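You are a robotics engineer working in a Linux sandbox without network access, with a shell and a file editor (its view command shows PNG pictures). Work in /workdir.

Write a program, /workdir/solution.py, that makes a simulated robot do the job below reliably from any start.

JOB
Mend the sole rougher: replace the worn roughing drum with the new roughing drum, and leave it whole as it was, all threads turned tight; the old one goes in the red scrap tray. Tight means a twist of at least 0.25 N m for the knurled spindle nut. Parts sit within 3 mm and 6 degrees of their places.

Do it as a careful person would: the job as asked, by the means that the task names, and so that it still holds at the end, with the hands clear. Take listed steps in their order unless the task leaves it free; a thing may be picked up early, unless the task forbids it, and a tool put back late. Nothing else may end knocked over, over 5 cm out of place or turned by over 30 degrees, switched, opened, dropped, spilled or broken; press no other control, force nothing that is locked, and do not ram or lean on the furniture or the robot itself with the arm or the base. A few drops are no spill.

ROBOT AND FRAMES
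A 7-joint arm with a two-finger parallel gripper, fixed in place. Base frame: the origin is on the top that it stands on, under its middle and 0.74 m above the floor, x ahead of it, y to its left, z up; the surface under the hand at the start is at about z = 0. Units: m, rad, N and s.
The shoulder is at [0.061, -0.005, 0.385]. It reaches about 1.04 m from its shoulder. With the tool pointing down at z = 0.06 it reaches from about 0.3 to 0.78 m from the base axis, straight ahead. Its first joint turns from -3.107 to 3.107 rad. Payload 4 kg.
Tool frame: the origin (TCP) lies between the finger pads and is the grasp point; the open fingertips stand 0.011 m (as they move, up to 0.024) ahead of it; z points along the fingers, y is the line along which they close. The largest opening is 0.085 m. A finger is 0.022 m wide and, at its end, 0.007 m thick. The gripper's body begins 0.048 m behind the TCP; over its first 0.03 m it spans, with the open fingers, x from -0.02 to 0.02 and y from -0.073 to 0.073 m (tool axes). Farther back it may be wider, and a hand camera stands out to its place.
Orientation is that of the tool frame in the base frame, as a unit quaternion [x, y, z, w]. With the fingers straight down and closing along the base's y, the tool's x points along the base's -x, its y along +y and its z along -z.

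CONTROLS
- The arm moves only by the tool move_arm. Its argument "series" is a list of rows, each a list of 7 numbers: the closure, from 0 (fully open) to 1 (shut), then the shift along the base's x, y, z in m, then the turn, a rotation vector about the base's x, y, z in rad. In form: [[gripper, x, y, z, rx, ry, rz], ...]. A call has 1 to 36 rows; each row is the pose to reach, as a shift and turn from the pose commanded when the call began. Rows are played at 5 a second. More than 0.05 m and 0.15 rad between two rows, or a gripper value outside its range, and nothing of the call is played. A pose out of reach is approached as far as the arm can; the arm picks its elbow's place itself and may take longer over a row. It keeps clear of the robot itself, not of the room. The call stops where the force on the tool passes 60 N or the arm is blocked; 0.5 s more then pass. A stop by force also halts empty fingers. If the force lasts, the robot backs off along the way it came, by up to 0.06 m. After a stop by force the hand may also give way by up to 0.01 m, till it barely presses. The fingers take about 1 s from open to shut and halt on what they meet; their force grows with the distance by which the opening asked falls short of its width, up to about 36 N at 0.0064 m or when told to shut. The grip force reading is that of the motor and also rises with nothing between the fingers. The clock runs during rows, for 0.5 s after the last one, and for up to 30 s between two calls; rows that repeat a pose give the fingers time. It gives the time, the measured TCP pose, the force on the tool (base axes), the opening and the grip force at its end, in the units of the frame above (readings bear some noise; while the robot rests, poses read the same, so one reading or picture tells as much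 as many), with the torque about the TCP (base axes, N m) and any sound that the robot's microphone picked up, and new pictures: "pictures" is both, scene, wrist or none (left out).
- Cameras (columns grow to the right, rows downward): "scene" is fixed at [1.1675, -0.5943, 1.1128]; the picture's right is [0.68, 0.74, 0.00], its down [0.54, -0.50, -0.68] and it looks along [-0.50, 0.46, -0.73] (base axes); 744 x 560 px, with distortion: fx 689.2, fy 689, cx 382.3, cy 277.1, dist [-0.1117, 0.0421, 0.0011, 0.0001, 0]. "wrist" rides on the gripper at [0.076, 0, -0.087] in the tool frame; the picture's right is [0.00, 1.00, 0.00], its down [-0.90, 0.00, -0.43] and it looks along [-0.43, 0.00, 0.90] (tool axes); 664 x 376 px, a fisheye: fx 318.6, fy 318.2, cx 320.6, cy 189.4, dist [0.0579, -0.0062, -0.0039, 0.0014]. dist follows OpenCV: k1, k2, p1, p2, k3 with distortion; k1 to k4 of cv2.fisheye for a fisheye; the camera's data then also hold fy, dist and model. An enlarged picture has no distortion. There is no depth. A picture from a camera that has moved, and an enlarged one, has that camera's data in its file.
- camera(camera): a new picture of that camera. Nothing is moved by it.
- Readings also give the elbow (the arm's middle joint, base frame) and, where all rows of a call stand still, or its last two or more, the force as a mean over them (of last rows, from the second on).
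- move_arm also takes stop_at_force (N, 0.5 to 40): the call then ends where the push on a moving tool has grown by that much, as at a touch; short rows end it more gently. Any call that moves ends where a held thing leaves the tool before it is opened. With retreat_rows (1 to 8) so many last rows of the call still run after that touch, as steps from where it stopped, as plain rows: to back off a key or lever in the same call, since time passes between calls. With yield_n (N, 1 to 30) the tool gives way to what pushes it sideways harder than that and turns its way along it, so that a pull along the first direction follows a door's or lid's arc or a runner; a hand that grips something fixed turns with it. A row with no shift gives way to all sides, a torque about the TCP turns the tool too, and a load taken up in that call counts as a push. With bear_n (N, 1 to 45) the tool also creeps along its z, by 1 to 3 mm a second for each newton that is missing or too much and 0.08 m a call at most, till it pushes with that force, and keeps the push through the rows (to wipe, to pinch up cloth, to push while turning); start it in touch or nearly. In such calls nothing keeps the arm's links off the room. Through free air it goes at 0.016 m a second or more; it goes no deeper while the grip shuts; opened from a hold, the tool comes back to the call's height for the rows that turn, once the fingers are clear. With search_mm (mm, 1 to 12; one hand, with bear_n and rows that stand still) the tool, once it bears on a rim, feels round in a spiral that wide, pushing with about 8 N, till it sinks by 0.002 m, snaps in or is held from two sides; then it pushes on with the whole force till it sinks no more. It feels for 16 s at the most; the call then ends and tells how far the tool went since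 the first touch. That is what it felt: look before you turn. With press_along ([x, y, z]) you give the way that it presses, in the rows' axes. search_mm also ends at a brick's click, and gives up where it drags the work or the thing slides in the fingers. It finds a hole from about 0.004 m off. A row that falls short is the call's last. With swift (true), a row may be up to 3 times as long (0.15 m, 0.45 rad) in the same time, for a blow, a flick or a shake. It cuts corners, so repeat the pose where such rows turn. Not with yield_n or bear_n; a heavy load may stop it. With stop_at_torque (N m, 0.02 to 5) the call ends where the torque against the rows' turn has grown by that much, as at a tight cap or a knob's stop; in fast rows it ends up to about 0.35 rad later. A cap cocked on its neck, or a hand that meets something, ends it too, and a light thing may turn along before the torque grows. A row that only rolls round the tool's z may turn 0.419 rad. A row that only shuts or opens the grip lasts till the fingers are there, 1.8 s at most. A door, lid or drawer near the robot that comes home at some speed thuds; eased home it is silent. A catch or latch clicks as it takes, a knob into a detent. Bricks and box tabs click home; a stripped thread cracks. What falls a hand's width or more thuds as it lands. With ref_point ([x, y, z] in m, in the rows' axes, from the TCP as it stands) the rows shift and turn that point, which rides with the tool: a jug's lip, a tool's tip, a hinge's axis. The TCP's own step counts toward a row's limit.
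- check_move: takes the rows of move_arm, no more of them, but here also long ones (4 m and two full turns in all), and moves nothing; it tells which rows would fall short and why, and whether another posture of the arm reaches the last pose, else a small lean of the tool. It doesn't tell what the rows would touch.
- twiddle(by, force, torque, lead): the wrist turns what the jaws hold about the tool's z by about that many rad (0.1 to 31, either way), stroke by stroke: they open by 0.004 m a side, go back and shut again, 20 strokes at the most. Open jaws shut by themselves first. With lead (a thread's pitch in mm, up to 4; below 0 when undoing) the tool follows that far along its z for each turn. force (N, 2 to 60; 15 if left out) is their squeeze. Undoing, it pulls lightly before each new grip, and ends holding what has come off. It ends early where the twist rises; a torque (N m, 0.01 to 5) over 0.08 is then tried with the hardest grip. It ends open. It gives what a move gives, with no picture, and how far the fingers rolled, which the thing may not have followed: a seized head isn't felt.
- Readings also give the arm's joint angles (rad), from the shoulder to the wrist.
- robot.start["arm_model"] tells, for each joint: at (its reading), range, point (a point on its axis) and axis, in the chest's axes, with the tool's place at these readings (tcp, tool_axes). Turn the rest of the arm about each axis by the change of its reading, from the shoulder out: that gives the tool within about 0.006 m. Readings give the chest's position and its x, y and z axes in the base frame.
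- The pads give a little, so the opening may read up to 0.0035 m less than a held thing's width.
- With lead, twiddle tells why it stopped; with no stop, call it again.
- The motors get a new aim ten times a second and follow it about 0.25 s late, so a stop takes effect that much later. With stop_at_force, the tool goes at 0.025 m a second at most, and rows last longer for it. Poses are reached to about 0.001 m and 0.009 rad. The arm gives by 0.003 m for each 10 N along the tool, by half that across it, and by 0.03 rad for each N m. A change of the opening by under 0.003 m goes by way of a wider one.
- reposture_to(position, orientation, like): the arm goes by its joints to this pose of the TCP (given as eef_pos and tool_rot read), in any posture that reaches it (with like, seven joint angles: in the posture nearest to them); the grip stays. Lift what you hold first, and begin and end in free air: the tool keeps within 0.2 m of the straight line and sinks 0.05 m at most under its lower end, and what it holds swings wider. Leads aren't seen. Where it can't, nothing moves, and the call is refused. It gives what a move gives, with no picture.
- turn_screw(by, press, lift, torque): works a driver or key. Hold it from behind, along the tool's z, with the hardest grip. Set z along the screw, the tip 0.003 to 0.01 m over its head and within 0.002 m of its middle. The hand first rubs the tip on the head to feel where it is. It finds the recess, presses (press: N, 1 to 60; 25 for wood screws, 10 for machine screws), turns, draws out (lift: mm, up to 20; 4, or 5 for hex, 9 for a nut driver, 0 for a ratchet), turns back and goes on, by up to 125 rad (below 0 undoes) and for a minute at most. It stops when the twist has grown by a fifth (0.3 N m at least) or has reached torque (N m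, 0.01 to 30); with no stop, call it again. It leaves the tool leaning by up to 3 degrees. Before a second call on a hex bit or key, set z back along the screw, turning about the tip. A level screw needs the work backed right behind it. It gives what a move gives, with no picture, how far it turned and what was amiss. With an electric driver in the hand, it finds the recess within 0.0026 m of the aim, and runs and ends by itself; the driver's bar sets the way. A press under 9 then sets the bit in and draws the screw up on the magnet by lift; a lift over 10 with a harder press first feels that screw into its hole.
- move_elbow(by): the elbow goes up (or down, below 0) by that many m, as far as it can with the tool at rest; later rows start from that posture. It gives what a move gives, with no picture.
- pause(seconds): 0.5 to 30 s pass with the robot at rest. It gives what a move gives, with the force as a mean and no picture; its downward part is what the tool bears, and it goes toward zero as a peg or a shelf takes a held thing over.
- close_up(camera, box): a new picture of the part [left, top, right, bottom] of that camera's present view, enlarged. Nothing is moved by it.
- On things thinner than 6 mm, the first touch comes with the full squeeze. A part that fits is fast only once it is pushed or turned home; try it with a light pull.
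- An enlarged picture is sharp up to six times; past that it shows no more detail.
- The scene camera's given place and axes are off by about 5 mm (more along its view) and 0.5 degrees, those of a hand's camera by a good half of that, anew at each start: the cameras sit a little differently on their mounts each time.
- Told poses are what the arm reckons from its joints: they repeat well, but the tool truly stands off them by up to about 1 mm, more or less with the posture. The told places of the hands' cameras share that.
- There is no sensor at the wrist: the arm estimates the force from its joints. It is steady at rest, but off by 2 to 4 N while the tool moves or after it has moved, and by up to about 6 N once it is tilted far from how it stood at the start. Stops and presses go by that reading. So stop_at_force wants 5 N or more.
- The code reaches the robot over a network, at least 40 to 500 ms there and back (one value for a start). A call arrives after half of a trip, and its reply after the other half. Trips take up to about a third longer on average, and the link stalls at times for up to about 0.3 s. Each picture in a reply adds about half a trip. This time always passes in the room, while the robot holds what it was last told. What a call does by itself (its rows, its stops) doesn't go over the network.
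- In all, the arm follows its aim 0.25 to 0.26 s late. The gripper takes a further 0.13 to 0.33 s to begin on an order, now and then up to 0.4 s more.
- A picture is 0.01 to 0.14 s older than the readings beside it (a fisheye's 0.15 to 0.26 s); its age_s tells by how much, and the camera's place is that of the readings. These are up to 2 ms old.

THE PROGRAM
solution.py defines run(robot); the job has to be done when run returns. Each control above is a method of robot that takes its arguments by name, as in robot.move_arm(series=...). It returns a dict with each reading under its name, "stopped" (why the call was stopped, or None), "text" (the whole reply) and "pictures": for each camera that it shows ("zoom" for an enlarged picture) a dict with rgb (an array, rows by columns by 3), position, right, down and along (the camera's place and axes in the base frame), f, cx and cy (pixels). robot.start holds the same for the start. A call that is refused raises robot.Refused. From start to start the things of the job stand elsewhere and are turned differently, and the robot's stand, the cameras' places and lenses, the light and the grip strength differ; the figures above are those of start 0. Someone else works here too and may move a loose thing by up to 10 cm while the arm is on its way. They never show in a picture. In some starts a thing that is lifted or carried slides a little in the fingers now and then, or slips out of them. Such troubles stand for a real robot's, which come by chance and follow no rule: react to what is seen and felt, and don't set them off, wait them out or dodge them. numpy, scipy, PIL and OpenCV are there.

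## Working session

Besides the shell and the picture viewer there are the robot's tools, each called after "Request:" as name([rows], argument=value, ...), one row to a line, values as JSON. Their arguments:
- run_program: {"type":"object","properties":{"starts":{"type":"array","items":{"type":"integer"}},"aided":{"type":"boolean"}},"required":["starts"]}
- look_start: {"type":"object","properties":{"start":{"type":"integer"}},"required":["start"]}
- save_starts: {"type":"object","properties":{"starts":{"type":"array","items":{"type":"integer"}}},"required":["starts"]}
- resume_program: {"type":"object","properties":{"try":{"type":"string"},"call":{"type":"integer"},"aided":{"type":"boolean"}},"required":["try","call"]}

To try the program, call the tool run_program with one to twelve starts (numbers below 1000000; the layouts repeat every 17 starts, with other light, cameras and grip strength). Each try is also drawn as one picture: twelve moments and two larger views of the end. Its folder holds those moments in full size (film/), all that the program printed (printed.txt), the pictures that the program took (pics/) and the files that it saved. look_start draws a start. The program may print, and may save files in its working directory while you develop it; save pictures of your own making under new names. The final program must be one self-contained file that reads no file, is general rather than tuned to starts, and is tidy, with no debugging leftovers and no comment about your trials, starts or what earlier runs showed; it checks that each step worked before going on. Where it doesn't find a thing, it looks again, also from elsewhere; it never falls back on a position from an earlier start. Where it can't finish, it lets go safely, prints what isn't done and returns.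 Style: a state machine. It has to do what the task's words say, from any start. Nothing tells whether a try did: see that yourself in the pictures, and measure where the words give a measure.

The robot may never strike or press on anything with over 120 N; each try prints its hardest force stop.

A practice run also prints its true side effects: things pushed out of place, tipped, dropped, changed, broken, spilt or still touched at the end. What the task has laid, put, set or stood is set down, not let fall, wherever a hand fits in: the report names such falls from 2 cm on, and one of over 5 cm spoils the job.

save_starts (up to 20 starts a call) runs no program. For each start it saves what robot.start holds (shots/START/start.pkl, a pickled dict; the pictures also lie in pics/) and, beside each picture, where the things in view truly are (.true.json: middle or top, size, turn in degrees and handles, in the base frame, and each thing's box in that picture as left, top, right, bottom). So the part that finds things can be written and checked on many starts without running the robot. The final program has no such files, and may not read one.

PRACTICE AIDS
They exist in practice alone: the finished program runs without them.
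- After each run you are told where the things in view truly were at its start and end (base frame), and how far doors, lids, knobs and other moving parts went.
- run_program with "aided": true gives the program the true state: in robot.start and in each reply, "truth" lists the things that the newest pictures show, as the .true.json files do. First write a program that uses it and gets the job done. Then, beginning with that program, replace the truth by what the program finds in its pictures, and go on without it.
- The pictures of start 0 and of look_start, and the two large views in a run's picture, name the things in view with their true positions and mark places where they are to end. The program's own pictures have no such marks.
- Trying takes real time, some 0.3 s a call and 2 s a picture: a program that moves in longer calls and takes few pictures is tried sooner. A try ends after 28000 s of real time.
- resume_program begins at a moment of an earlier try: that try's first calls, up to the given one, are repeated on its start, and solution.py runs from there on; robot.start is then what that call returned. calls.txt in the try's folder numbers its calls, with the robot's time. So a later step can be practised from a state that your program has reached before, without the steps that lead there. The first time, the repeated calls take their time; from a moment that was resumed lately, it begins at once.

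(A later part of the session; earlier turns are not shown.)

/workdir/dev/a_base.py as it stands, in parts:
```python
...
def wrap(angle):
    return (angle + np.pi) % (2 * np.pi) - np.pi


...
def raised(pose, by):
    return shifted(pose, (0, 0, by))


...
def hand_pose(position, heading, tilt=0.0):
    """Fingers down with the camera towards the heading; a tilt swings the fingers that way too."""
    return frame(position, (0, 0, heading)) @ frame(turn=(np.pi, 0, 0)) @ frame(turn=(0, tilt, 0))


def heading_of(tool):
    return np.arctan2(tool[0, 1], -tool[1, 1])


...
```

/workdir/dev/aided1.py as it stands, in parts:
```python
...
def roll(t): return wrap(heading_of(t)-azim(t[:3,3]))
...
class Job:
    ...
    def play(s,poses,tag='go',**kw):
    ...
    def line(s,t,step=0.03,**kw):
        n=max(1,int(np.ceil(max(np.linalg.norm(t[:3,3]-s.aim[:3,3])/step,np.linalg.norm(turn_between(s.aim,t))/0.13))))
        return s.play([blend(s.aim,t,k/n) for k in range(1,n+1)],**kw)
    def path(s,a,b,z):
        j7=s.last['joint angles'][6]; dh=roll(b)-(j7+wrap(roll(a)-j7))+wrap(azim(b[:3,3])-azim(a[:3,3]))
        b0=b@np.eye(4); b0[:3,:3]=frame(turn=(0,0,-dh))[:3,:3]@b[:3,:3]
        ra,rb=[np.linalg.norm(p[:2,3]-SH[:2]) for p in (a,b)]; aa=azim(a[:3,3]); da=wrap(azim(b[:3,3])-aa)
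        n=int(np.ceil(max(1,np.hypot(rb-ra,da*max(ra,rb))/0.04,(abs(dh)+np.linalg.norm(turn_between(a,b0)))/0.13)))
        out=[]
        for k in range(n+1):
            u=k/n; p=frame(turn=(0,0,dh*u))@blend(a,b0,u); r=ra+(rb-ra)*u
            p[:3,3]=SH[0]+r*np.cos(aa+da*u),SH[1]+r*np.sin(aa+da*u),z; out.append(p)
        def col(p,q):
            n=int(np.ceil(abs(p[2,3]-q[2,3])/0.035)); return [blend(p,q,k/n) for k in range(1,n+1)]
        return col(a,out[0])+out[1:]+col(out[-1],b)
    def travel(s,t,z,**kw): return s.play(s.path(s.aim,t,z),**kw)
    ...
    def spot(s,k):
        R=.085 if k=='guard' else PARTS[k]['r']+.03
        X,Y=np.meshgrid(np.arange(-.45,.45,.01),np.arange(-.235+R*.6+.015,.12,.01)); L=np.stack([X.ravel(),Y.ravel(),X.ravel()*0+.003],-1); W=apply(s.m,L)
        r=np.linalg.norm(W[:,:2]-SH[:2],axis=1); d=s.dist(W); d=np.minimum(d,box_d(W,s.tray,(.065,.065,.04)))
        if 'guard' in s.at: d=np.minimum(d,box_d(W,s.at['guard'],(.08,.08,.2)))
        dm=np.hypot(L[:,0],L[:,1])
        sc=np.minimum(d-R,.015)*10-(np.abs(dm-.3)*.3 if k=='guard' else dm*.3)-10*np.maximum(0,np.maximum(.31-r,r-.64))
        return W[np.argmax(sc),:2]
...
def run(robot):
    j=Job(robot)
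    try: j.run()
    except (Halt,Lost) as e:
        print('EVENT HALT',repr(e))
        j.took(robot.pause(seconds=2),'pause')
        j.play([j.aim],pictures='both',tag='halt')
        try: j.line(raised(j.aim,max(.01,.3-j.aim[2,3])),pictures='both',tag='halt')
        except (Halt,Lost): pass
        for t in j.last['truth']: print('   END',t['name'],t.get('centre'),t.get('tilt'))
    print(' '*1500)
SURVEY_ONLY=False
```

Request:
run_program(starts=[0,8,3], aided=true)

```text
start 0: the program crashed; ended at 274 s after 38 calls; force stops 0; side effects: ro nut is still touched; picture: runs/008_start0/film.png
truly, at the start (base frame, m): new roughing drum middle [0.633, -0.118, 0.018], turned -74.0 degrees; brass brush middle [0.47, -0.005, 0.104], turned 0.0 degrees; clamp flange middle [0.47, -0.005, 0.122], turned 0.0 degrees; spindle guard middle [0.47, 0.008, 0.107], turned 0.0 degrees; knurled spindle nut middle [0.47, -0.005, 0.137], turned 0.0 degrees; worn roughing drum middle [0.47, -0.005, 0.06], turned 0.0 degrees; red scrap tray top [0.721, 0.052, 0.004], turned 14.0 degrees
truly, at the end (base frame, m): new roughing drum middle [0.633, -0.118, 0.018], turned -74.0 degrees; brass brush middle [0.47, -0.005, 0.104], turned 0.0 degrees; clamp flange middle [0.47, -0.005, 0.122], turned 0.0 degrees; spindle guard middle [0.32, -0.162, 0.073], turned 0.0 degrees; knurled spindle nut middle [0.472, -0.028, 0.264], turned 63.0 degrees; worn roughing drum middle [0.47, -0.005, 0.06], turned 0.0 degrees; red scrap tray top [0.721, 0.052, 0.004], turned 14.0 degrees; leaflet middle [0.485, 0.279, 0.133], turned 3.0 degrees; red scrap tray middle [0.721, 0.052, 0.02], turned 14.0 degrees
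Halt('reach')
pause: t=272.1 pos=[0.4726, -0.0301, 0.1928] F=[0.3, 0.4, -2.3] w=0.0361 q=[-0.712, 1.662, -2.044, 1.895, 1.503, 2.049, 3.061] 
halt: t=272.9 pos=[0.4726, -0.0301, 0.1928] F=[-0.6, 0.4, -2.1] w=0.0361 q=[-0.712, 1.662, -2.044, 1.895, 1.503, 2.049, 3.061] 
halt: t=274.4 pos=[0.4718, -0.0282, 0.2825] F=[-0.6, 0.2, -3.4] w=0.0361 q=[-0.71, 1.449, -2.098, 1.789, 1.316, 2.053, 3.058] ['out of reach, approached as far as the arm can: row 4 (row 4: joint 6, 7 at its end (1 is at the shoulder); short by 0.018 m and 0']
Traceback (most recent call last):
  File "solution.py", line 270, in run
    try: j.run()
         ~~~~~^^
  File "solution.py", line 264, in run
    s.put(k,raised(s.tray,.004) if k=='worn' else upright(*s.spot(k),0,yaw_of(s.m)),False)
    ~~~~~^^^^^^^^^^^^^^^^^^^^^^^^^^^^^^^^^^^^^^^^^^^^^^^^^^^^^^^^^^^^^^^^^^^^^^^^^^^^^^^^^
  File "solution.py", line 237, in put
    s.travel(raised(t,over),z,pictures='wrist',tag='over '+k); s.held(k); s.fixed()
    ~~~~~~~~^^^^^^^^^^^^^^^^^^^^^^^^^^^^^^^^^^^^^^^^^^^^^^^^^
  File "solution.py", line 147, in travel
    def travel(s,t,z,**kw): return s.play(s.path(s.aim,t,z),**kw)
                                   ~~~~~~^^^^^^^^^^^^^^^^^^^^^^^^
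  File "solution.py", line 126, in play
    s.took(r,tag); s.aim=ch[-1]
    ~~~~~~^^^^^^^
  File "solution.py", line 120, in took
    if 'out of reach' in r['text']: s.aim=s.tool(); raise Halt('reach')
                                                    ^^^^^^^^^^^^^^^^^^^
<run_path>.Halt: reach

During handling of the above exception, another exception occurred:

Traceback (most recent call last):
  File "solution.py", line 275, in run
    j.line(raised(j.aim,max(.01,.3-j.aim[2,3])),pictures='both',tag='halt')
    ~~~~~~^^^^^^^^^^^^^^^^^^^^^^^^^^^^^^^^^^^^^^^^^^^^^^^^^^^^^^^^^^^^^^^^^
  File "solution.py", line 134, in line
    return s.play([blend(s.aim,t,k/n) for k in range(1,n+1)],**kw)
           ~~~~~~^^^^^^^^^^^^^^^^^^^^^^^^^^^^^^^^^^^^^^^^^^^^^^^^^
  File "solution.py", line 126, in play
    s.took(r,tag); s.aim=ch[-1]
    ~~~~~~^^^^^^^
  File "solution.py", line 120, in took
    if 'out of reach' in r['text']: s.aim=s.tool(); raise Halt('reach')
                                                    ^^^^^^^^^^^^^^^^^^^
<run_path>.Halt: reach

start 8: the program crashed; ended at 284 s after 38 calls; force stops 0; side effects: ro nut is still touched; picture: runs/008_start8/film.png
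truly, at the start (base frame, m): new roughing drum middle [0.493, -0.186, 0.018], turned 62.0 degrees; brass brush middle [0.37, -0.055, 0.104], turned 0.0 degrees; clamp flange middle [0.37, -0.055, 0.122], turned 0.0 degrees; spindle guard middle [0.37, -0.042, 0.107], turned 0.0 degrees; knurled spindle nut middle [0.37, -0.055, 0.137], turned 0.0 degrees; worn roughing drum middle [0.37, -0.055, 0.06], turned 0.0 degrees; red scrap tray top [0.687, -0.109, 0.004], turned -142.0 degrees; leaflet middle [0.34, 0.198, 0.133], turned 10.0 degrees
truly, at the end (base frame, m): new roughing drum middle [0.493, -0.186, 0.018], turned 62.0 degrees; brass brush middle [0.37, -0.055, 0.104], turned 0.0 degrees; clamp flange middle [0.37, -0.055, 0.122], turned 0.0 degrees; spindle guard middle [0.63, 0.068, 0.073], turned 0.0 degrees; knurled spindle nut middle [0.374, -0.089, 0.272], turned 77.0 degrees; worn roughing drum middle [0.37, -0.055, 0.06], turned 0.0 degrees; red scrap tray top [0.687, -0.109, 0.004], turned -142.0 degrees; leaflet middle [0.34, 0.198, 0.133], turned 10.0 degrees; red scrap tray middle [0.687, -0.109, 0.02], turned -142.0 degrees
ALT Halt('reach')
pause: t=280.8 pos=[0.3756, -0.0902, 0.1918] F=[-0.8, -0.3, 1.3] w=0.0376 q=[-0.96, 1.663, -2.089, 2.169, 1.34, 2.049, 3.058] 
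halt: t=281.7 pos=[0.3756, -0.0902, 0.1918] F=[-1.1, -0.5, 1.2] w=0.0376 q=[-0.96, 1.663, -2.089, 2.169, 1.34, 2.049, 3.058] 
halt: t=283.4 pos=[0.374, -0.0888, 0.291] F=[-0.4, -0.9, -0.9] w=0.0376 q=[-0.962, 1.426, -2.206, 2.033, 1.117, 2.051, 3.06] ['out of reach, approached as far as the arm can: row 4 (row 4: joint 6, 7 at its end (1 is at the shoulder); short by 0.01 m and 0.']
Traceback (most recent call last):
  File "solution.py", line 270, in run
    try: j.run()
         ~~~~~^^
  File "solution.py", line 264, in run
    s.put(k,raised(s.tray,.004) if k=='worn' else upright(*s.spot(k),0,yaw_of(s.m)),False)
    ~~~~~^^^^^^^^^^^^^^^^^^^^^^^^^^^^^^^^^^^^^^^^^^^^^^^^^^^^^^^^^^^^^^^^^^^^^^^^^^^^^^^^^
  File "solution.py", line 237, in put
    s.travel(raised(t,over),z,pictures='wrist',tag='over '+k); s.held(k); s.fixed()
    ~~~~~~~~^^^^^^^^^^^^^^^^^^^^^^^^^^^^^^^^^^^^^^^^^^^^^^^^^
  File "solution.py", line 147, in travel
    def travel(s,t,z,**kw): return s.play(s.path(s.aim,t,z),**kw)
                                   ~~~~~~^^^^^^^^^^^^^^^^^^^^^^^^
  File "solution.py", line 126, in play
    s.took(r,tag); s.aim=ch[-1]
    ~~~~~~^^^^^^^
  File "solution.py", line 120, in took
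    if 'out of reach' in r['text']: s.aim=s.tool(); raise Halt('reach')
                                                    ^^^^^^^^^^^^^^^^^^^
<run_path>.Halt: reach

During handling of the above exception, another exception occurred:

Traceback (most recent call last):
  File "solution.py", line 275, in run
    j.line(raised(j.aim,max(.01,.3-j.aim[2,3])),pictures='both',tag='halt')
    ~~~~~~^^^^^^^^^^^^^^^^^^^^^^^^^^^^^^^^^^^^^^^^^^^^^^^^^^^^^^^^^^^^^^^^^
  File "solution.py", line 134, in line
    return s.play([blend(s.aim,t,k/n) for k in range(1,n+1)],**kw)
           ~~~~~~^^^^^^^^^^^^^^^^^^^^^^^^^^^^^^^^^^^^^^^^^^^^^^^^^
  File "solution.py", line 126, in play
    s.took(r,tag); s.aim=ch[-1]
    ~~~~~~^^^^^^^
  File "solution.py", line 120, in took
    if 'out of reach' in r['text']: s.aim=s.tool(); raise Halt('reach')
                                                    ^^^^^^^^^^^^^^^^^^^
<run_path>.Halt: reach

start 3: the program crashed; ended at 275 s after 38 calls; force stops 0; side effects: ro nut is still touched; picture: runs/008_start3/film.png
truly, at the start (base frame, m): new roughing drum middle [0.43, 0.142, 0.018], turned -99.0 degrees; brass brush middle [0.53, 0.005, 0.104], turned -180.0 degrees; clamp flange middle [0.53, 0.005, 0.122], turned -180.0 degrees; spindle guard middle [0.53, -0.008, 0.107], turned 180.0 degrees; knurled spindle nut middle [0.53, 0.005, 0.137], turned -180.0 degrees; worn roughing drum middle [0.53, 0.005, 0.06], turned -180.0 degrees; red scrap tray top [0.327, 0.002, 0.004], turned 167.0 degrees; leaflet middle [0.467, -0.277, 0.133], turned -165.0 degrees; red scrap tray middle [0.327, 0.002, 0.02], turned 167.0 degrees
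truly, at the end (base frame, m): new roughing drum middle [0.43, 0.142, 0.018], turned -99.0 degrees; brass brush middle [0.53, 0.005, 0.104], turned -180.0 degrees; clamp flange middle [0.53, 0.005, 0.122], turned -180.0 degrees; spindle guard middle [0.671, 0.162, 0.073], turned 180.0 degrees; knurled spindle nut middle [0.53, 0.029, 0.273], turned -120.0 degrees; worn roughing drum middle [0.53, 0.005, 0.06], turned -180.0 degrees; red scrap tray top [0.327, 0.002, 0.004], turned 167.0 degrees; red scrap tray middle [0.327, 0.002, 0.02], turned 167.0 degrees; leaflet middle [0.467, -0.277, 0.133], turned -165.0 degrees
ENT HALT Halt('reach')
pause: t=272.6 pos=[0.5312, 0.0284, 0.192] F=[0.5, -0.1, -0.5] w=0.036 q=[-0.546, 1.62, -1.979, 1.695, 1.569, 1.981, 3.065] 
halt: t=273.3 pos=[0.5312, 0.0284, 0.192] F=[0.5, -0.2, -0.5] w=0.036 q=[-0.546, 1.62, -1.979, 1.695, 1.569, 1.981, 3.065] 
halt: t=274.8 pos=[0.5292, 0.0289, 0.2917] F=[-0.2, 0.5, -1.0] w=0.036 q=[-0.525, 1.429, -2.061, 1.58, 1.408, 2.053, 3.063] ['out of reach, approached as far as the arm can: row 4 (row 4: joint 6, 7 at its end (1 is at the shoulder); short by 0.01 m and 0.']
Traceback (most recent call last):
  File "solution.py", line 270, in run
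    try: j.run()
         ~~~~~^^
  File "solution.py", line 264, in run
    s.put(k,raised(s.tray,.004) if k=='worn' else upright(*s.spot(k),0,yaw_of(s.m)),False)
    ~~~~~^^^^^^^^^^^^^^^^^^^^^^^^^^^^^^^^^^^^^^^^^^^^^^^^^^^^^^^^^^^^^^^^^^^^^^^^^^^^^^^^^
  File "solution.py", line 237, in put
    s.travel(raised(t,over),z,pictures='wrist',tag='over '+k); s.held(k); s.fixed()
    ~~~~~~~~^^^^^^^^^^^^^^^^^^^^^^^^^^^^^^^^^^^^^^^^^^^^^^^^^
  File "solution.py", line 147, in travel
    def travel(s,t,z,**kw): return s.play(s.path(s.aim,t,z),**kw)
                                   ~~~~~~^^^^^^^^^^^^^^^^^^^^^^^^
  File "solution.py", line 126, in play
    s.took(r,tag); s.aim=ch[-1]
    ~~~~~~^^^^^^^
  File "solution.py", line 120, in took
    if 'out of reach' in r['text']: s.aim=s.tool(); raise Halt('reach')
                                                    ^^^^^^^^^^^^^^^^^^^
<run_path>.Halt: reach

During handling of the above exception, another exception occurred:

Traceback (most recent call last):
  File "solution.py", line 275, in run
    j.line(raised(j.aim,max(.01,.3-j.aim[2,3])),pictures='both',tag='halt')
    ~~~~~~^^^^^^^^^^^^^^^^^^^^^^^^^^^^^^^^^^^^^^^^^^^^^^^^^^^^^^^^^^^^^^^^^
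  File "solution.py", line 134, in line
    return s.play([blend(s.aim,t,k/n) for k in range(1,n+1)],**kw)
           ~~~~~~^^^^^^^^^^^^^^^^^^^^^^^^^^^^^^^^^^^^^^^^^^^^^^^^^
  File "solution.py", line 126, in play
    s.took(r,tag); s.aim=ch[-1]
    ~~~~~~^^^^^^^
  File "solution.py", line 120, in took
    if 'out of reach' in r['text']: s.aim=s.tool(); raise Halt('reach')
                                                    ^^^^^^^^^^^^^^^^^^^
<run_path>.Halt: reach
```

```bash
cd /workdir; python3 - <<'E'
s=open('dev/aided1.py').read()
s=s.replace("dh=roll(b)-roll(a)+wrap","j7=s.last['joint angles'][6]; dh=roll(b)-(j7+wrap(roll(a)-j7))+wrap")
s=s.replace("""        j.line(raised(j.aim,max(.01,.3-j.aim[2,3])),pictures='both',tag='halt')
""","""        try: j.line(raised(j.aim,max(.01,.3-j.aim[2,3])),pictures='both',tag='halt')
        except (Halt,Lost): pass
""").replace("print('   END',t)","print('   END',t['name'],t.get('centre'),t.get('tilt'))\n    print(' '*1500)")
open('dev/aided1.py','w').write(s)
E
cat dev/a_base.py dev/aided1.py > solution.py; grep -A1 twiddle runs/008_start0/printed.txt | cut -c1-250
```

```text
twiddle: t=122.3 pos=[0.47, -0.005, 0.1594] F=[-1.9, 1.0, -0.5] w=0.0543 q=[-0.648, 0.883, -1.012, 1.936, 0.972, 0.918, 2.965] ['fingers rolled: -13.265', 'strokes: 5']
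twiddle: t=194.3 pos=[0.47, -0.0051, 0.1631] F=[-0.3, 0.0, -2.6] w=0.0543 q=[-0.651, 0.867, -1.011, 1.944, 0.969, 0.906, 2.965] ['fingers rolled: -12.566', 'strokes: 5']
twiddle: t=265.8 pos=[0.4699, -0.0048, 0.1708] F=[-1.9, 1.0, -3.9] w=0.0361 q=[-0.67, 0.867, -1.045, 1.939, 0.963, 0.935, 2.967] ['fingers rolled: -12.566', 'strokes: 5', 'stopped: it has come off its thread and is still held']
go: t=266.5 pos=[0.4692, -0.0051, 0.1912] F=[-0.1, -1.2, -3.9] w=0.0361 q=[-0.71, 0.878, -1.141, 1.913, 0.955, 1.03, 2.969] 
```

Request:
run_program(starts=[0,8,3], aided=true)

```text
start 0: the program ran to its end; ended at 673 s after 165 calls; force stops 0; side effects: none; picture: runs/009_start0/film.png
truly, at the start (base frame, m): new roughing drum middle [0.633, -0.118, 0.018], turned -74.0 degrees; brass brush middle [0.47, -0.005, 0.104], turned 0.0 degrees; clamp flange middle [0.47, -0.005, 0.122], turned 0.0 degrees; spindle guard middle [0.47, 0.008, 0.107], turned 0.0 degrees; knurled spindle nut middle [0.47, -0.005, 0.137], turned 0.0 degrees; worn roughing drum middle [0.47, -0.005, 0.06], turned 0.0 degrees; red scrap tray top [0.721, 0.052, 0.004], turned 14.0 degrees
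truly, at the end (base frame, m): new roughing drum middle [0.47, -0.006, 0.06], turned -106.0 degrees; brass brush middle [0.47, -0.005, 0.104], turned 0.0 degrees; clamp flange middle [0.47, -0.005, 0.122], turned -1.0 degrees; spindle guard middle [0.47, 0.008, 0.107], turned 0.0 degrees; worn roughing drum middle [0.722, 0.052, 0.022], turned 58.0 degrees; red scrap tray top [0.722, 0.052, 0.004], turned 14.0 degrees; leaflet middle [0.485, 0.279, 0.133], turned 3.0 degrees; red scrap tray middle [0.722, 0.052, 0.02], turned 14.0 degrees
.238] 0.0 0 [0.165, 0.311]
go: t=662.7 pos=[0.47, 0.0059, 0.3052] F=[0.2, -0.5, -4.1] w=0.0141 q=[0.115, 0.344, 0.14, 1.785, -0.058, 1.014, 0.054] 
down: t=667.2 pos=[0.4696, 0.0064, 0.2082] F=[-0.6, -1.0, -2.5] w=0.0141 q=[0.096, 0.499, 0.119, 1.925, -0.087, 0.721, 0.08] 
down: t=669.1 pos=[0.4696, 0.0066, 0.1893] F=[-0.6, -1.6, -0.6] w=0.0141 q=[0.091, 0.536, 0.112, 1.944, -0.096, 0.663, 0.086] ["stopped in row 5: the force on the tool changed by as much as was asked; the commanded pose now lies on the row's line, as far alo"]
   short 0.0003350985254952643
grip: t=670.6 pos=[0.4696, 0.0066, 0.1892] F=[0.1, -1.6, -1.0] w=0.0284 q=[0.091, 0.536, 0.112, 1.944, -0.096, 0.663, 0.086] 
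left guard: t=671.8 pos=[0.4698, 0.0061, 0.2495] F=[-0.6, 0.8, -3.5] w=0.0284 q=[0.101, 0.424, 0.126, 1.876, -0.072, 0.841, 0.066] 
   T guard [0.47, 0.008, 0.107] 0.0 0 [0.034, 0.18]
go: t=673.0 pos=[0.4696, 0.0058, 0.3292] F=[0.0, -1.3, -3.5] w=0.0284 q=[0.11, 0.312, 0.133, 1.744, -0.047, 1.084, 0.044]

start 8: the program ran to its end; ended at 727 s after 172 calls; force stops 0; side effects: none; picture: runs/009_start8/film.png
truly, at the start (base frame, m): new roughing drum middle [0.493, -0.186, 0.018], turned 62.0 degrees; brass brush middle [0.37, -0.055, 0.104], turned 0.0 degrees; clamp flange middle [0.37, -0.055, 0.122], turned 0.0 degrees; spindle guard middle [0.37, -0.042, 0.107], turned 0.0 degrees; knurled spindle nut middle [0.37, -0.055, 0.137], turned 0.0 degrees; worn roughing drum middle [0.37, -0.055, 0.06], turned 0.0 degrees; red scrap tray top [0.687, -0.109, 0.004], turned -142.0 degrees; leaflet middle [0.34, 0.198, 0.133], turned 10.0 degrees
truly, at the end (base frame, m): new roughing drum middle [0.37, -0.055, 0.06], turned -165.0 degrees; brass brush middle [0.37, -0.055, 0.104], turned -15.0 degrees; clamp flange middle [0.371, -0.055, 0.122], turned 0.0 degrees; spindle guard middle [0.371, -0.042, 0.107], turned 0.0 degrees; knurled spindle nut middle [0.37, -0.055, 0.137], turned 96.0 degrees; worn roughing drum middle [0.688, -0.109, 0.022], turned 128.0 degrees; red scrap tray top [0.687, -0.109, 0.004], turned -142.0 degrees; leaflet middle [0.34, 0.198, 0.133], turned 10.0 degrees
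8] 0.0 0 [0.165, 0.31]
go: t=715.8 pos=[0.3708, -0.0441, 0.3058] F=[-0.1, 0.4, 1.5] w=0.0141 q=[0.997, 0.454, 1.552, 2.087, 2.63, -1.101, -2.34] 
down: t=720.5 pos=[0.3706, -0.0444, 0.2085] F=[0.4, 0.3, 0.7] w=0.0141 q=[0.733, 0.609, 1.251, 2.244, 2.346, -0.859, -2.1] 
down: t=722.4 pos=[0.3709, -0.0444, 0.1902] F=[-2.2, 0.8, 0.9] w=0.0141 q=[0.672, 0.635, 1.173, 2.26, 2.288, -0.815, -2.056] ["stopped in row 5: the force on the tool changed by as much as was asked; the commanded pose now lies on the row's line, as far alo"]
   short 0.001235098525495415
grip: t=724.8 pos=[0.3699, -0.0437, 0.189] F=[-1.3, 0.3, 2.1] w=0.0284 q=[0.681, 0.634, 1.173, 2.271, 2.279, -0.799, -2.053] 
left guard: t=725.9 pos=[0.3697, -0.0436, 0.2492] F=[-2.0, 0.5, -0.3] w=0.0284 q=[0.846, 0.525, 1.375, 2.196, 2.487, -0.942, -2.222] 
   T guard [0.371, -0.042, 0.107] 0.0 0 [0.034, 0.18]
go: t=727.3 pos=[0.3697, -0.0443, 0.3294] F=[-0.1, 0.1, 0.2] w=0.0284 q=[1.072, 0.415, 1.623, 2.047, 2.686, -1.154, -2.393]

start 3: the program ran to its end; ended at 364 s after 89 calls; force stops 0; side effects: none; picture: runs/009_start3/film.png
truly, at the start (base frame, m): new roughing drum middle [0.43, 0.142, 0.018], turned -99.0 degrees; brass brush middle [0.53, 0.005, 0.104], turned -180.0 degrees; clamp flange middle [0.53, 0.005, 0.122], turned -180.0 degrees; spindle guard middle [0.53, -0.008, 0.107], turned 180.0 degrees; knurled spindle nut middle [0.53, 0.005, 0.137], turned -180.0 degrees; worn roughing drum middle [0.53, 0.005, 0.06], turned -180.0 degrees; red scrap tray top [0.327, 0.002, 0.004], turned 167.0 degrees; leaflet middle [0.467, -0.277, 0.133], turned -165.0 degrees; red scrap tray middle [0.327, 0.002, 0.02], turned 167.0 degrees
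truly, at the end (base frame, m): new roughing drum middle [0.43, 0.142, 0.018], turned -99.0 degrees; spindle spacer middle [0.691, -0.082, 0.007], turned -180.0 degrees; brass brush middle [0.329, 0.185, 0.012], turned -150.0 degrees; clamp flange middle [0.701, 0.003, 0.006], turned -180.0 degrees; spindle guard middle [0.671, 0.162, 0.073], turned -180.0 degrees; knurled spindle nut middle [0.519, 0.156, 0.009], turned 135.0 degrees; worn roughing drum middle [0.326, 0.002, 0.022], turned -73.0 degrees; red scrap tray top [0.326, 0.002, 0.004], turned 167.0 degrees; red scrap tray middle [0.326, 0.002, 0.02], turned 167.0 degrees; leaflet middle [0.467, -0.277, 0.133], turned -165.0 degrees
1, -0.077, 0.794] ['out of reach, approached as far as the arm can: row 15 (row 15: joint 4 at its end (1 is at the shoulder); short by 0.008 m and 0.']
EVENT HALT Halt('reach')
pause: t=361.8 pos=[0.3869, 0.0608, 0.2107] F=[0.4, 0.3, 0.7] w=0.0709 q=[-1.049, 0.628, -0.986, 2.529, 0.293, -0.077, 0.792] 
halt: t=362.6 pos=[0.3869, 0.0608, 0.2107] F=[0.5, 0.4, 0.7] w=0.0709 q=[-1.049, 0.628, -0.986, 2.529, 0.293, -0.077, 0.792] 
halt: t=363.8 pos=[0.3867, 0.0608, 0.3] F=[0.5, 0.3, -1.7] w=0.0709 q=[-1.485, 0.525, -1.546, 2.388, 0.188, 0.333, 0.731] 
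   END new roughing drum [0.43, 0.142, 0.018] 0
   END spindle spacer [0.691, -0.082, 0.007] 0
   END brass brush [0.329, 0.185, 0.012] 0
   END clamp flange [0.701, 0.003, 0.006] 0
   END spindle guard [0.671, 0.162, 0.073] 0
   END knurled spindle nut [0.519, 0.156, 0.009] 0
   END worn roughing drum [0.326, 0.002, 0.022] 0
   END red scrap tray None None
   END red scrap tray [0.326, 0.002, 0.02] 0
   END leaflet [0.467, -0.277, 0.133] 0
```

```bash
cd /workdir; for i in 0 8 3; do echo == $i; grep -E "EVENT|short |twiddle|sound|heard" runs/009_start$i/printed.txt | cut -c1-215 | sed 's/pos=.* w=/w=/'; done; ls runs/009_start0; grep -A12 -m1 "twiddle" runs/009_start8/printed.txt | cut -c1-150 | tail -8
```

```text
== 0
   short 0.00033509852549554187
twiddle: t=122.3 w=0.0543 q=[-0.648, 0.878, -1.009, 1.939, 0.974, 0.911, 2.969] ['fingers rolled: -13.265', 'strokes: 5']
twiddle: t=195.0 w=0.0543 q=[-0.677, 0.901, -1.052, 1.929, 0.976, 0.941, 2.976] ['fingers rolled: -12.566', 'strokes: 5']
twiddle: t=266.2 w=0.0361 q=[-0.654, 0.855, -1.012, 1.922, 0.918, 0.925, 2.845] ['fingers rolled: -12.392', 'strokes: 5', 'stopped: it has come off its thread and is
   EVENT slid nut [0.0002 0.0005 0.0045]
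   short 1.2122471529721346e-06
   short -5.2073798535633153e-05
   short -0.00021249859518991665
   short -0.005000000000000001
   short -0.005000000000000001
   short 0.0001607527681348475
   EVENT slid spacer [-0.0003 -0.0003  0.0082]
   short 1.1556736893153507e-06
   short 0.0002875014048099589
   short -5.207379853564009e-05
   short 0.010021755174075803
twiddle: t=522.1 w=0.0568 q=[0.661, 0.824, 1.04, 1.981, -0.911, 0.908, -2.967] ['fingers rolled: 16.406', 'strokes: 6']
twiddle: t=585.5 w=0.0568 q=[0.641, 0.817, 1.025, 1.993, -0.937, 0.897, -2.936] ['fingers rolled: 12.566', 'strokes: 5']
twiddle: t=643.5 w=0.0568 q=[0.497, 0.705, 0.747, 1.988, -0.721, 0.723, -1.983] ['fingers rolled: 8.866', 'strokes: 5', 'stopped: the twist at the wrist rose to the 
   short 0.0003350985254952643
== 8
   short -0.000464901474504259
twiddle: t=127.9 w=0.0568 q=[-0.871, 0.747, -1.019, 2.246, 1.038, 0.747, 2.857] ['fingers rolled: -13.439', 'strokes: 5']
twiddle: t=202.9 w=0.0568 q=[-0.902, 0.75, -1.054, 2.243, 1.026, 0.768, 2.882] ['fingers rolled: -12.566', 'strokes: 5']
twiddle: t=273.4 w=0.0376 q=[-0.946, 0.757, -1.11, 2.224, 0.988, 0.812, 2.922] ['fingers rolled: -12.566', 'strokes: 5', 'stopped: it has come off its thread and is s
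   EVENT slid nut [ 0.0001 -0.0005  0.003 ]
   short 1.02337646233977e-06
   short 0.00034792620146437483
   short -0.00021249859518993747
   short -0.0003027579394463478
   short -3.9247231865095766e-05
   short -0.00023924723186505292
   short -0.00040275793944632987
   EVENT moved brush [-0.003  0.001  0.   ]
   EVENT moved brush [-0.051  0.033  0.   ]
   short -1.24985951899248e-05
   short 0.0003479262014643436
   short 0.010621755174075848
twiddle: t=562.2 w=0.0563 q=[0.663, 0.833, 1.299, 2.288, 2.058, -0.946, -2.838] ['fingers rolled: 13.614', 'strokes: 5']
twiddle: t=625.9 w=0.0563 q=[0.644, 0.82, 1.269, 2.299, 2.04, -0.916, -2.822] ['fingers rolled: 12.566', 'strokes: 5']
twiddle: t=697.7 w=0.0561 q=[0.456, 0.618, 0.899, 2.299, 2.227, -0.63, -1.264] ['fingers rolled: 11.449', 'strokes: 6', 'stopped: the twist at the wrist rose to the t
   short 0.001235098525495415
== 3
   short -0.0050000000000000044
twiddle: t=123.9 w=0.0543 q=[-0.532, 0.918, -0.92, 1.735, 0.885, 0.958, 2.909] ['fingers rolled: -13.09', 'strokes: 5']
twiddle: t=196.0 w=0.0543 q=[-0.553, 0.925, -0.944, 1.726, 0.876, 0.972, 2.929] ['fingers rolled: -12.566', 'strokes: 5']
twiddle: t=267.2 w=0.036 q=[-0.559, 0.913, -0.96, 1.714, 0.859, 0.997, 2.946] ['fingers rolled: -12.566', 'strokes: 5', 'stopped: it has come off its thread and is s
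   short 0.00042175517407580174
   short 0.0002479262014643685
   short -0.00011249859518988603
   short -0.00010275793944633516
   short 0.00026075276813484344
look new: t=359.2 w=0.0709 q=[-1.049, 0.628, -0.986, 2.529, 0.291, -0.077, 0.794] ['out of reach, approached as far as the arm can: row 15 (row 15: joint 4 at its end (
EVENT HALT Halt('reach')
calls.txt
film
film.png
log.json
pics
printed.txt
solution.py
   T nut [0.37, -0.056, 0.166] 47.0 1 [0.157, 0.176]
   EVENT slid nut [ 0.0001 -0.0005  0.003 ]
   best nut roll -1.2694638054526113 slack 0.3222266756936367 clear 0.0431550472974373
over nut: t=280.2 pos=[0.3778, -0.1153, 0.1952] F=[-0.9, -0.2, 0.1] w=0.0376 q=[-0.812, 0.497, -0.609, 2.145, 0.478, 0.632, 1.157] 
over nut: t=284.9 pos=[0.3723, -0.182, 0.195] F=[-0.2, 0.1, 0.5] w=0.0376 q=[-0.442, 0.449, 0.12, 2.094, -0.093, 0.6, -0.686] 
over nut: t=287.2 pos=[0.37, -0.1952, 0.0801] F=[-0.5, 0.4, 1.1] w=0.0376 q=[-0.468, 0.747, 0.133, 2.14, -0.328, 0.272, -0.946] 
   T nut [0.37, -0.195, 0.059] 87.0 1 [0.05, 0.068]
go: t=288.1 pos=[0.3698, -0.1949, 0.0648] F=[-0.6, 0.2, 0.8] w=0.0376 q=[-0.483, 0.789, 0.11, 2.14, -0.339, 0.229, -0.937] 
```

```bash
cd /workdir; sed -n '/look spacer/,/look brush/p' runs/009_start0/printed.txt | grep -v best | sed 's/ q=\[[^]]*\]//' | cut -c1-120 | grep -v "^go" | head -56; echo; grep -B6 -A6 -m1 "EVENT moved brush" runs/009_start8/printed.txt | sed 's/ q=\[[^]]*\]//' | cut -c1-120
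```

```text
look spacer: t=323.6 pos=[0.4691, -0.0051, 0.1642] F=[-1.4, -0.7, -1.3] w=0.0475 
   T spacer [0.47, -0.005, 0.085] 0.0 0 [0.078, 0.092]
grip: t=328.1 pos=[0.4695, -0.0054, 0.1035] F=[0.3, -0.4, -1.5] w=0.0284 
held spacer: t=329.8 pos=[0.4686, -0.0054, 0.1858] F=[-1.3, -0.2, -2.2] w=0.0284 
   T spacer [0.469, -0.006, 0.167] 0.0 0 [0.16, 0.174]
over spacer: t=333.1 pos=[0.6693, -0.1982, 0.0765] F=[-3.0, 0.9, -2.7] w=0.0284 
   T spacer [0.67, -0.198, 0.058] -15.0 0 [0.051, 0.065]
down: t=335.8 pos=[0.67, -0.1982, 0.0256] F=[-2.8, 0.9, 6.5] w=0.0284 
   short -0.005000000000000001
grip: t=337.8 pos=[0.67, -0.1982, 0.0256] F=[-3.0, 0.0, -1.5] w=0.0429 
left spacer: t=338.8 pos=[0.6684, -0.1981, 0.0811] F=[-1.3, -1.6, -3.3] w=0.0429 
   T spacer [0.671, -0.198, 0.007] -15.0 0 [0.0, 0.014]
look worn: t=342.7 pos=[0.4649, -0.0014, 0.1294] F=[-1.5, -0.6, 0.0] w=0.0715 
   T worn [0.47, -0.005, 0.06] 0.0 0 [0.042, 0.078]
grip: t=347.6 pos=[0.4653, -0.0011, 0.0698] F=[-0.7, -0.9, -0.3] w=0.0519 
held worn: t=349.7 pos=[0.4654, -0.0017, 0.1877] F=[-3.0, 0.5, -4.1] w=0.0519 
   T worn [0.469, -0.006, 0.178] -1.0 0 [0.16, 0.196]
over worn: t=353.1 pos=[0.715, 0.05, 0.0819] F=[-1.7, -0.4, -3.8] w=0.0519 
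   T worn [0.721, 0.051, 0.072] 58.0 0 [0.054, 0.09]
down: t=355.8 pos=[0.7163, 0.0507, 0.032] F=[-3.5, 0.8, 2.8] w=0.0519 
   short -0.005000000000000001
grip: t=357.9 pos=[0.7161, 0.0507, 0.032] F=[-2.5, 0.9, -1.7] w=0.0671 
left worn: t=359.1 pos=[0.7148, 0.0501, 0.0879] F=[-1.1, 1.8, -4.0] w=0.0671 
   T worn [0.722, 0.052, 0.022] 58.0 0 [0.004, 0.04]
look new: t=362.1 pos=[0.627, -0.1176, 0.1485] F=[-2.4, 0.0, -1.8] w=0.0713 
look2 new: t=363.3 pos=[0.6269, -0.1177, 0.0676] F=[-2.6, -0.2, -0.8] w=0.0713 
   T new [0.633, -0.118, 0.018] -74.0 0 [0.0, 0.036]
grip: t=367.9 pos=[0.6272, -0.1174, 0.0282] F=[-1.4, 0.0, -1.2] w=0.0524 
held new: t=369.3 pos=[0.627, -0.1171, 0.0776] F=[-1.5, 0.7, -4.9] w=0.0524 
   T new [0.633, -0.119, 0.067] -75.0 0 [0.049, 0.085]
over new: t=372.0 pos=[0.465, -0.0015, 0.1939] F=[-2.5, 0.3, -4.0] w=0.0524 
   T new [0.469, -0.006, 0.183] -106.0 0 [0.165, 0.202]
down: t=377.4 pos=[0.4658, -0.0016, 0.08] F=[-1.4, 2.3, -0.6] w=0.0524 
down: t=378.8 pos=[0.4658, -0.0016, 0.0705] F=[-1.6, 1.3, 1.5] w=0.0524 ["stopped in row 3: the force on the tool change
   short 0.0001607527681348475
grip: t=380.4 pos=[0.4653, -0.0021, 0.0703] F=[-2.0, 1.1, -1.8] w=0.0675 
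left new: t=381.5 pos=[0.4646, -0.0019, 0.1306] F=[-2.4, 0.2, -3.8] w=0.0675 
   T new [0.47, -0.006, 0.06] -106.0 0 [0.042, 0.078]
look spacer: t=385.1 pos=[0.6714, -0.1986, 0.1459] F=[-1.4, -0.1, -0.1] w=0.0469 
look2 spacer: t=386.2 pos=[0.671, -0.1984, 0.0657] F=[-0.2, 1.0, -2.0] w=0.0469 
   T spacer [0.671, -0.198, 0.007] -15.0 0 [0.0, 0.014]
grip: t=390.5 pos=[0.6707, -0.1981, 0.0264] F=[0.3, -0.8, -2.9] w=0.0284 
held spacer: t=391.9 pos=[0.6702, -0.1983, 0.0764] F=[-0.8, 0.6, -3.4] w=0.0284 
   T spacer [0.67, -0.198, 0.049] -15.0 1 [0.042, 0.056]
   EVENT slid spacer [-0.0003 -0.0003  0.0082]
over spacer: t=395.1 pos=[0.4699, -0.0056, 0.1989] F=[-1.7, -1.9, -2.2] w=0.0284 
   T spacer [0.47, -0.006, 0.171] 0.0 1 [0.164, 0.179]
down: t=399.9 pos=[0.4702, -0.0055, 0.1124] F=[0.0, -0.6, -1.2] w=0.0284 ["stopped in row 16: the force on the tool chan
   short 1.1556736893153507e-06
grip: t=401.7 pos=[0.4702, -0.0056, 0.1124] F=[-0.3, -0.4, -1.8] w=0.0436 
left spacer: t=402.6 pos=[0.47, -0.0057, 0.1732] F=[-1.0, -0.3, -1.1] w=0.0436 
   T spacer [0.47, -0.005, 0.085] 0.0 0 [0.078, 0.092]
look brush: t=405.1 pos=[0.5898, 0.115, 0.1585] F=[0.2, -1.5, -2.4] w=0.0537 

left spacer: t=431.3 pos=[0.3689, -0.0547, 0.1639] F=[-0.7, 0.6, 1.2] w=0.044 
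   T spacer [0.37, -0.055, 0.085] 0.0 0 [0.078, 0.092]
   best brush roll -0.10694814641606287 slack 1.0316991371748145 clear 0.042220330257584364
look brush: t=434.6 pos=[0.5918, -0.2354, 0.1584] F=[-0.3, -0.4, 1.5] w=0.0528 
look2 brush: t=436.0 pos=[0.5918, -0.2353, 0.0789] F=[-0.4, -0.7, 1.3] w=0.0528 
   T brush [0.588, -0.234, 0.012] -15.0 0 [0.0, 0.024]
   EVENT moved brush [-0.003  0.001  0.   ]
   best brush roll -0.10642929794849643 slack 1.0458579865089277 clear 0.043829139369221164
look brush: t=439.0 pos=[0.5887, -0.2335, 0.1581] F=[-0.7, 1.2, 1.1] w=0.0528 
look2 brush: t=440.5 pos=[0.5889, -0.2329, 0.0782] F=[-0.8, 0.3, 1.8] w=0.0528 
   T brush [0.537, -0.201, 0.012] -17.0 0 [0.0, 0.024]
   EVENT moved brush [-0.051  0.033  0.   ]
   best brush roll 0.1020976086085632 slack 0.8542872680344915 clear 0.06663735380332655
```

```bash
cd /workdir; python3 - <<'E'
s=open('dev/aided1.py').read()
s=s.replace("    def travel(s,t,z,**kw): return s.play(s.path(s.aim,t,z),**kw)","""    def travel(s,t,z,**kw):
        if s.g<1 and max(s.aim[2,2],t[2,2])>-.95:
            s.play(s.path(s.aim,hand_pose((*s.aim[:2,3],z),heading_of(s.aim)),z))
            s.play(s.path(s.aim,hand_pose((*t[:2,3],z),heading_of(t)),z))
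        return s.play(s.path(s.aim,t,z),**kw)""")
s=s.replace("j7=s.last['joint angles'][6];","j7=s.last['joint angles'][6]+s.last['joint angles'][4];")
s=s.replace("np.maximum(.31-r,r-.64)","np.maximum(.36-r,r-.64)")
s=s.replace("    print(' '*1500)","    print(('.'*99+'\\n')*12)")
open('dev/aided1.py','w').write(s)
E
cat dev/a_base.py dev/aided1.py > solution.py
```

```text
(no output)
```

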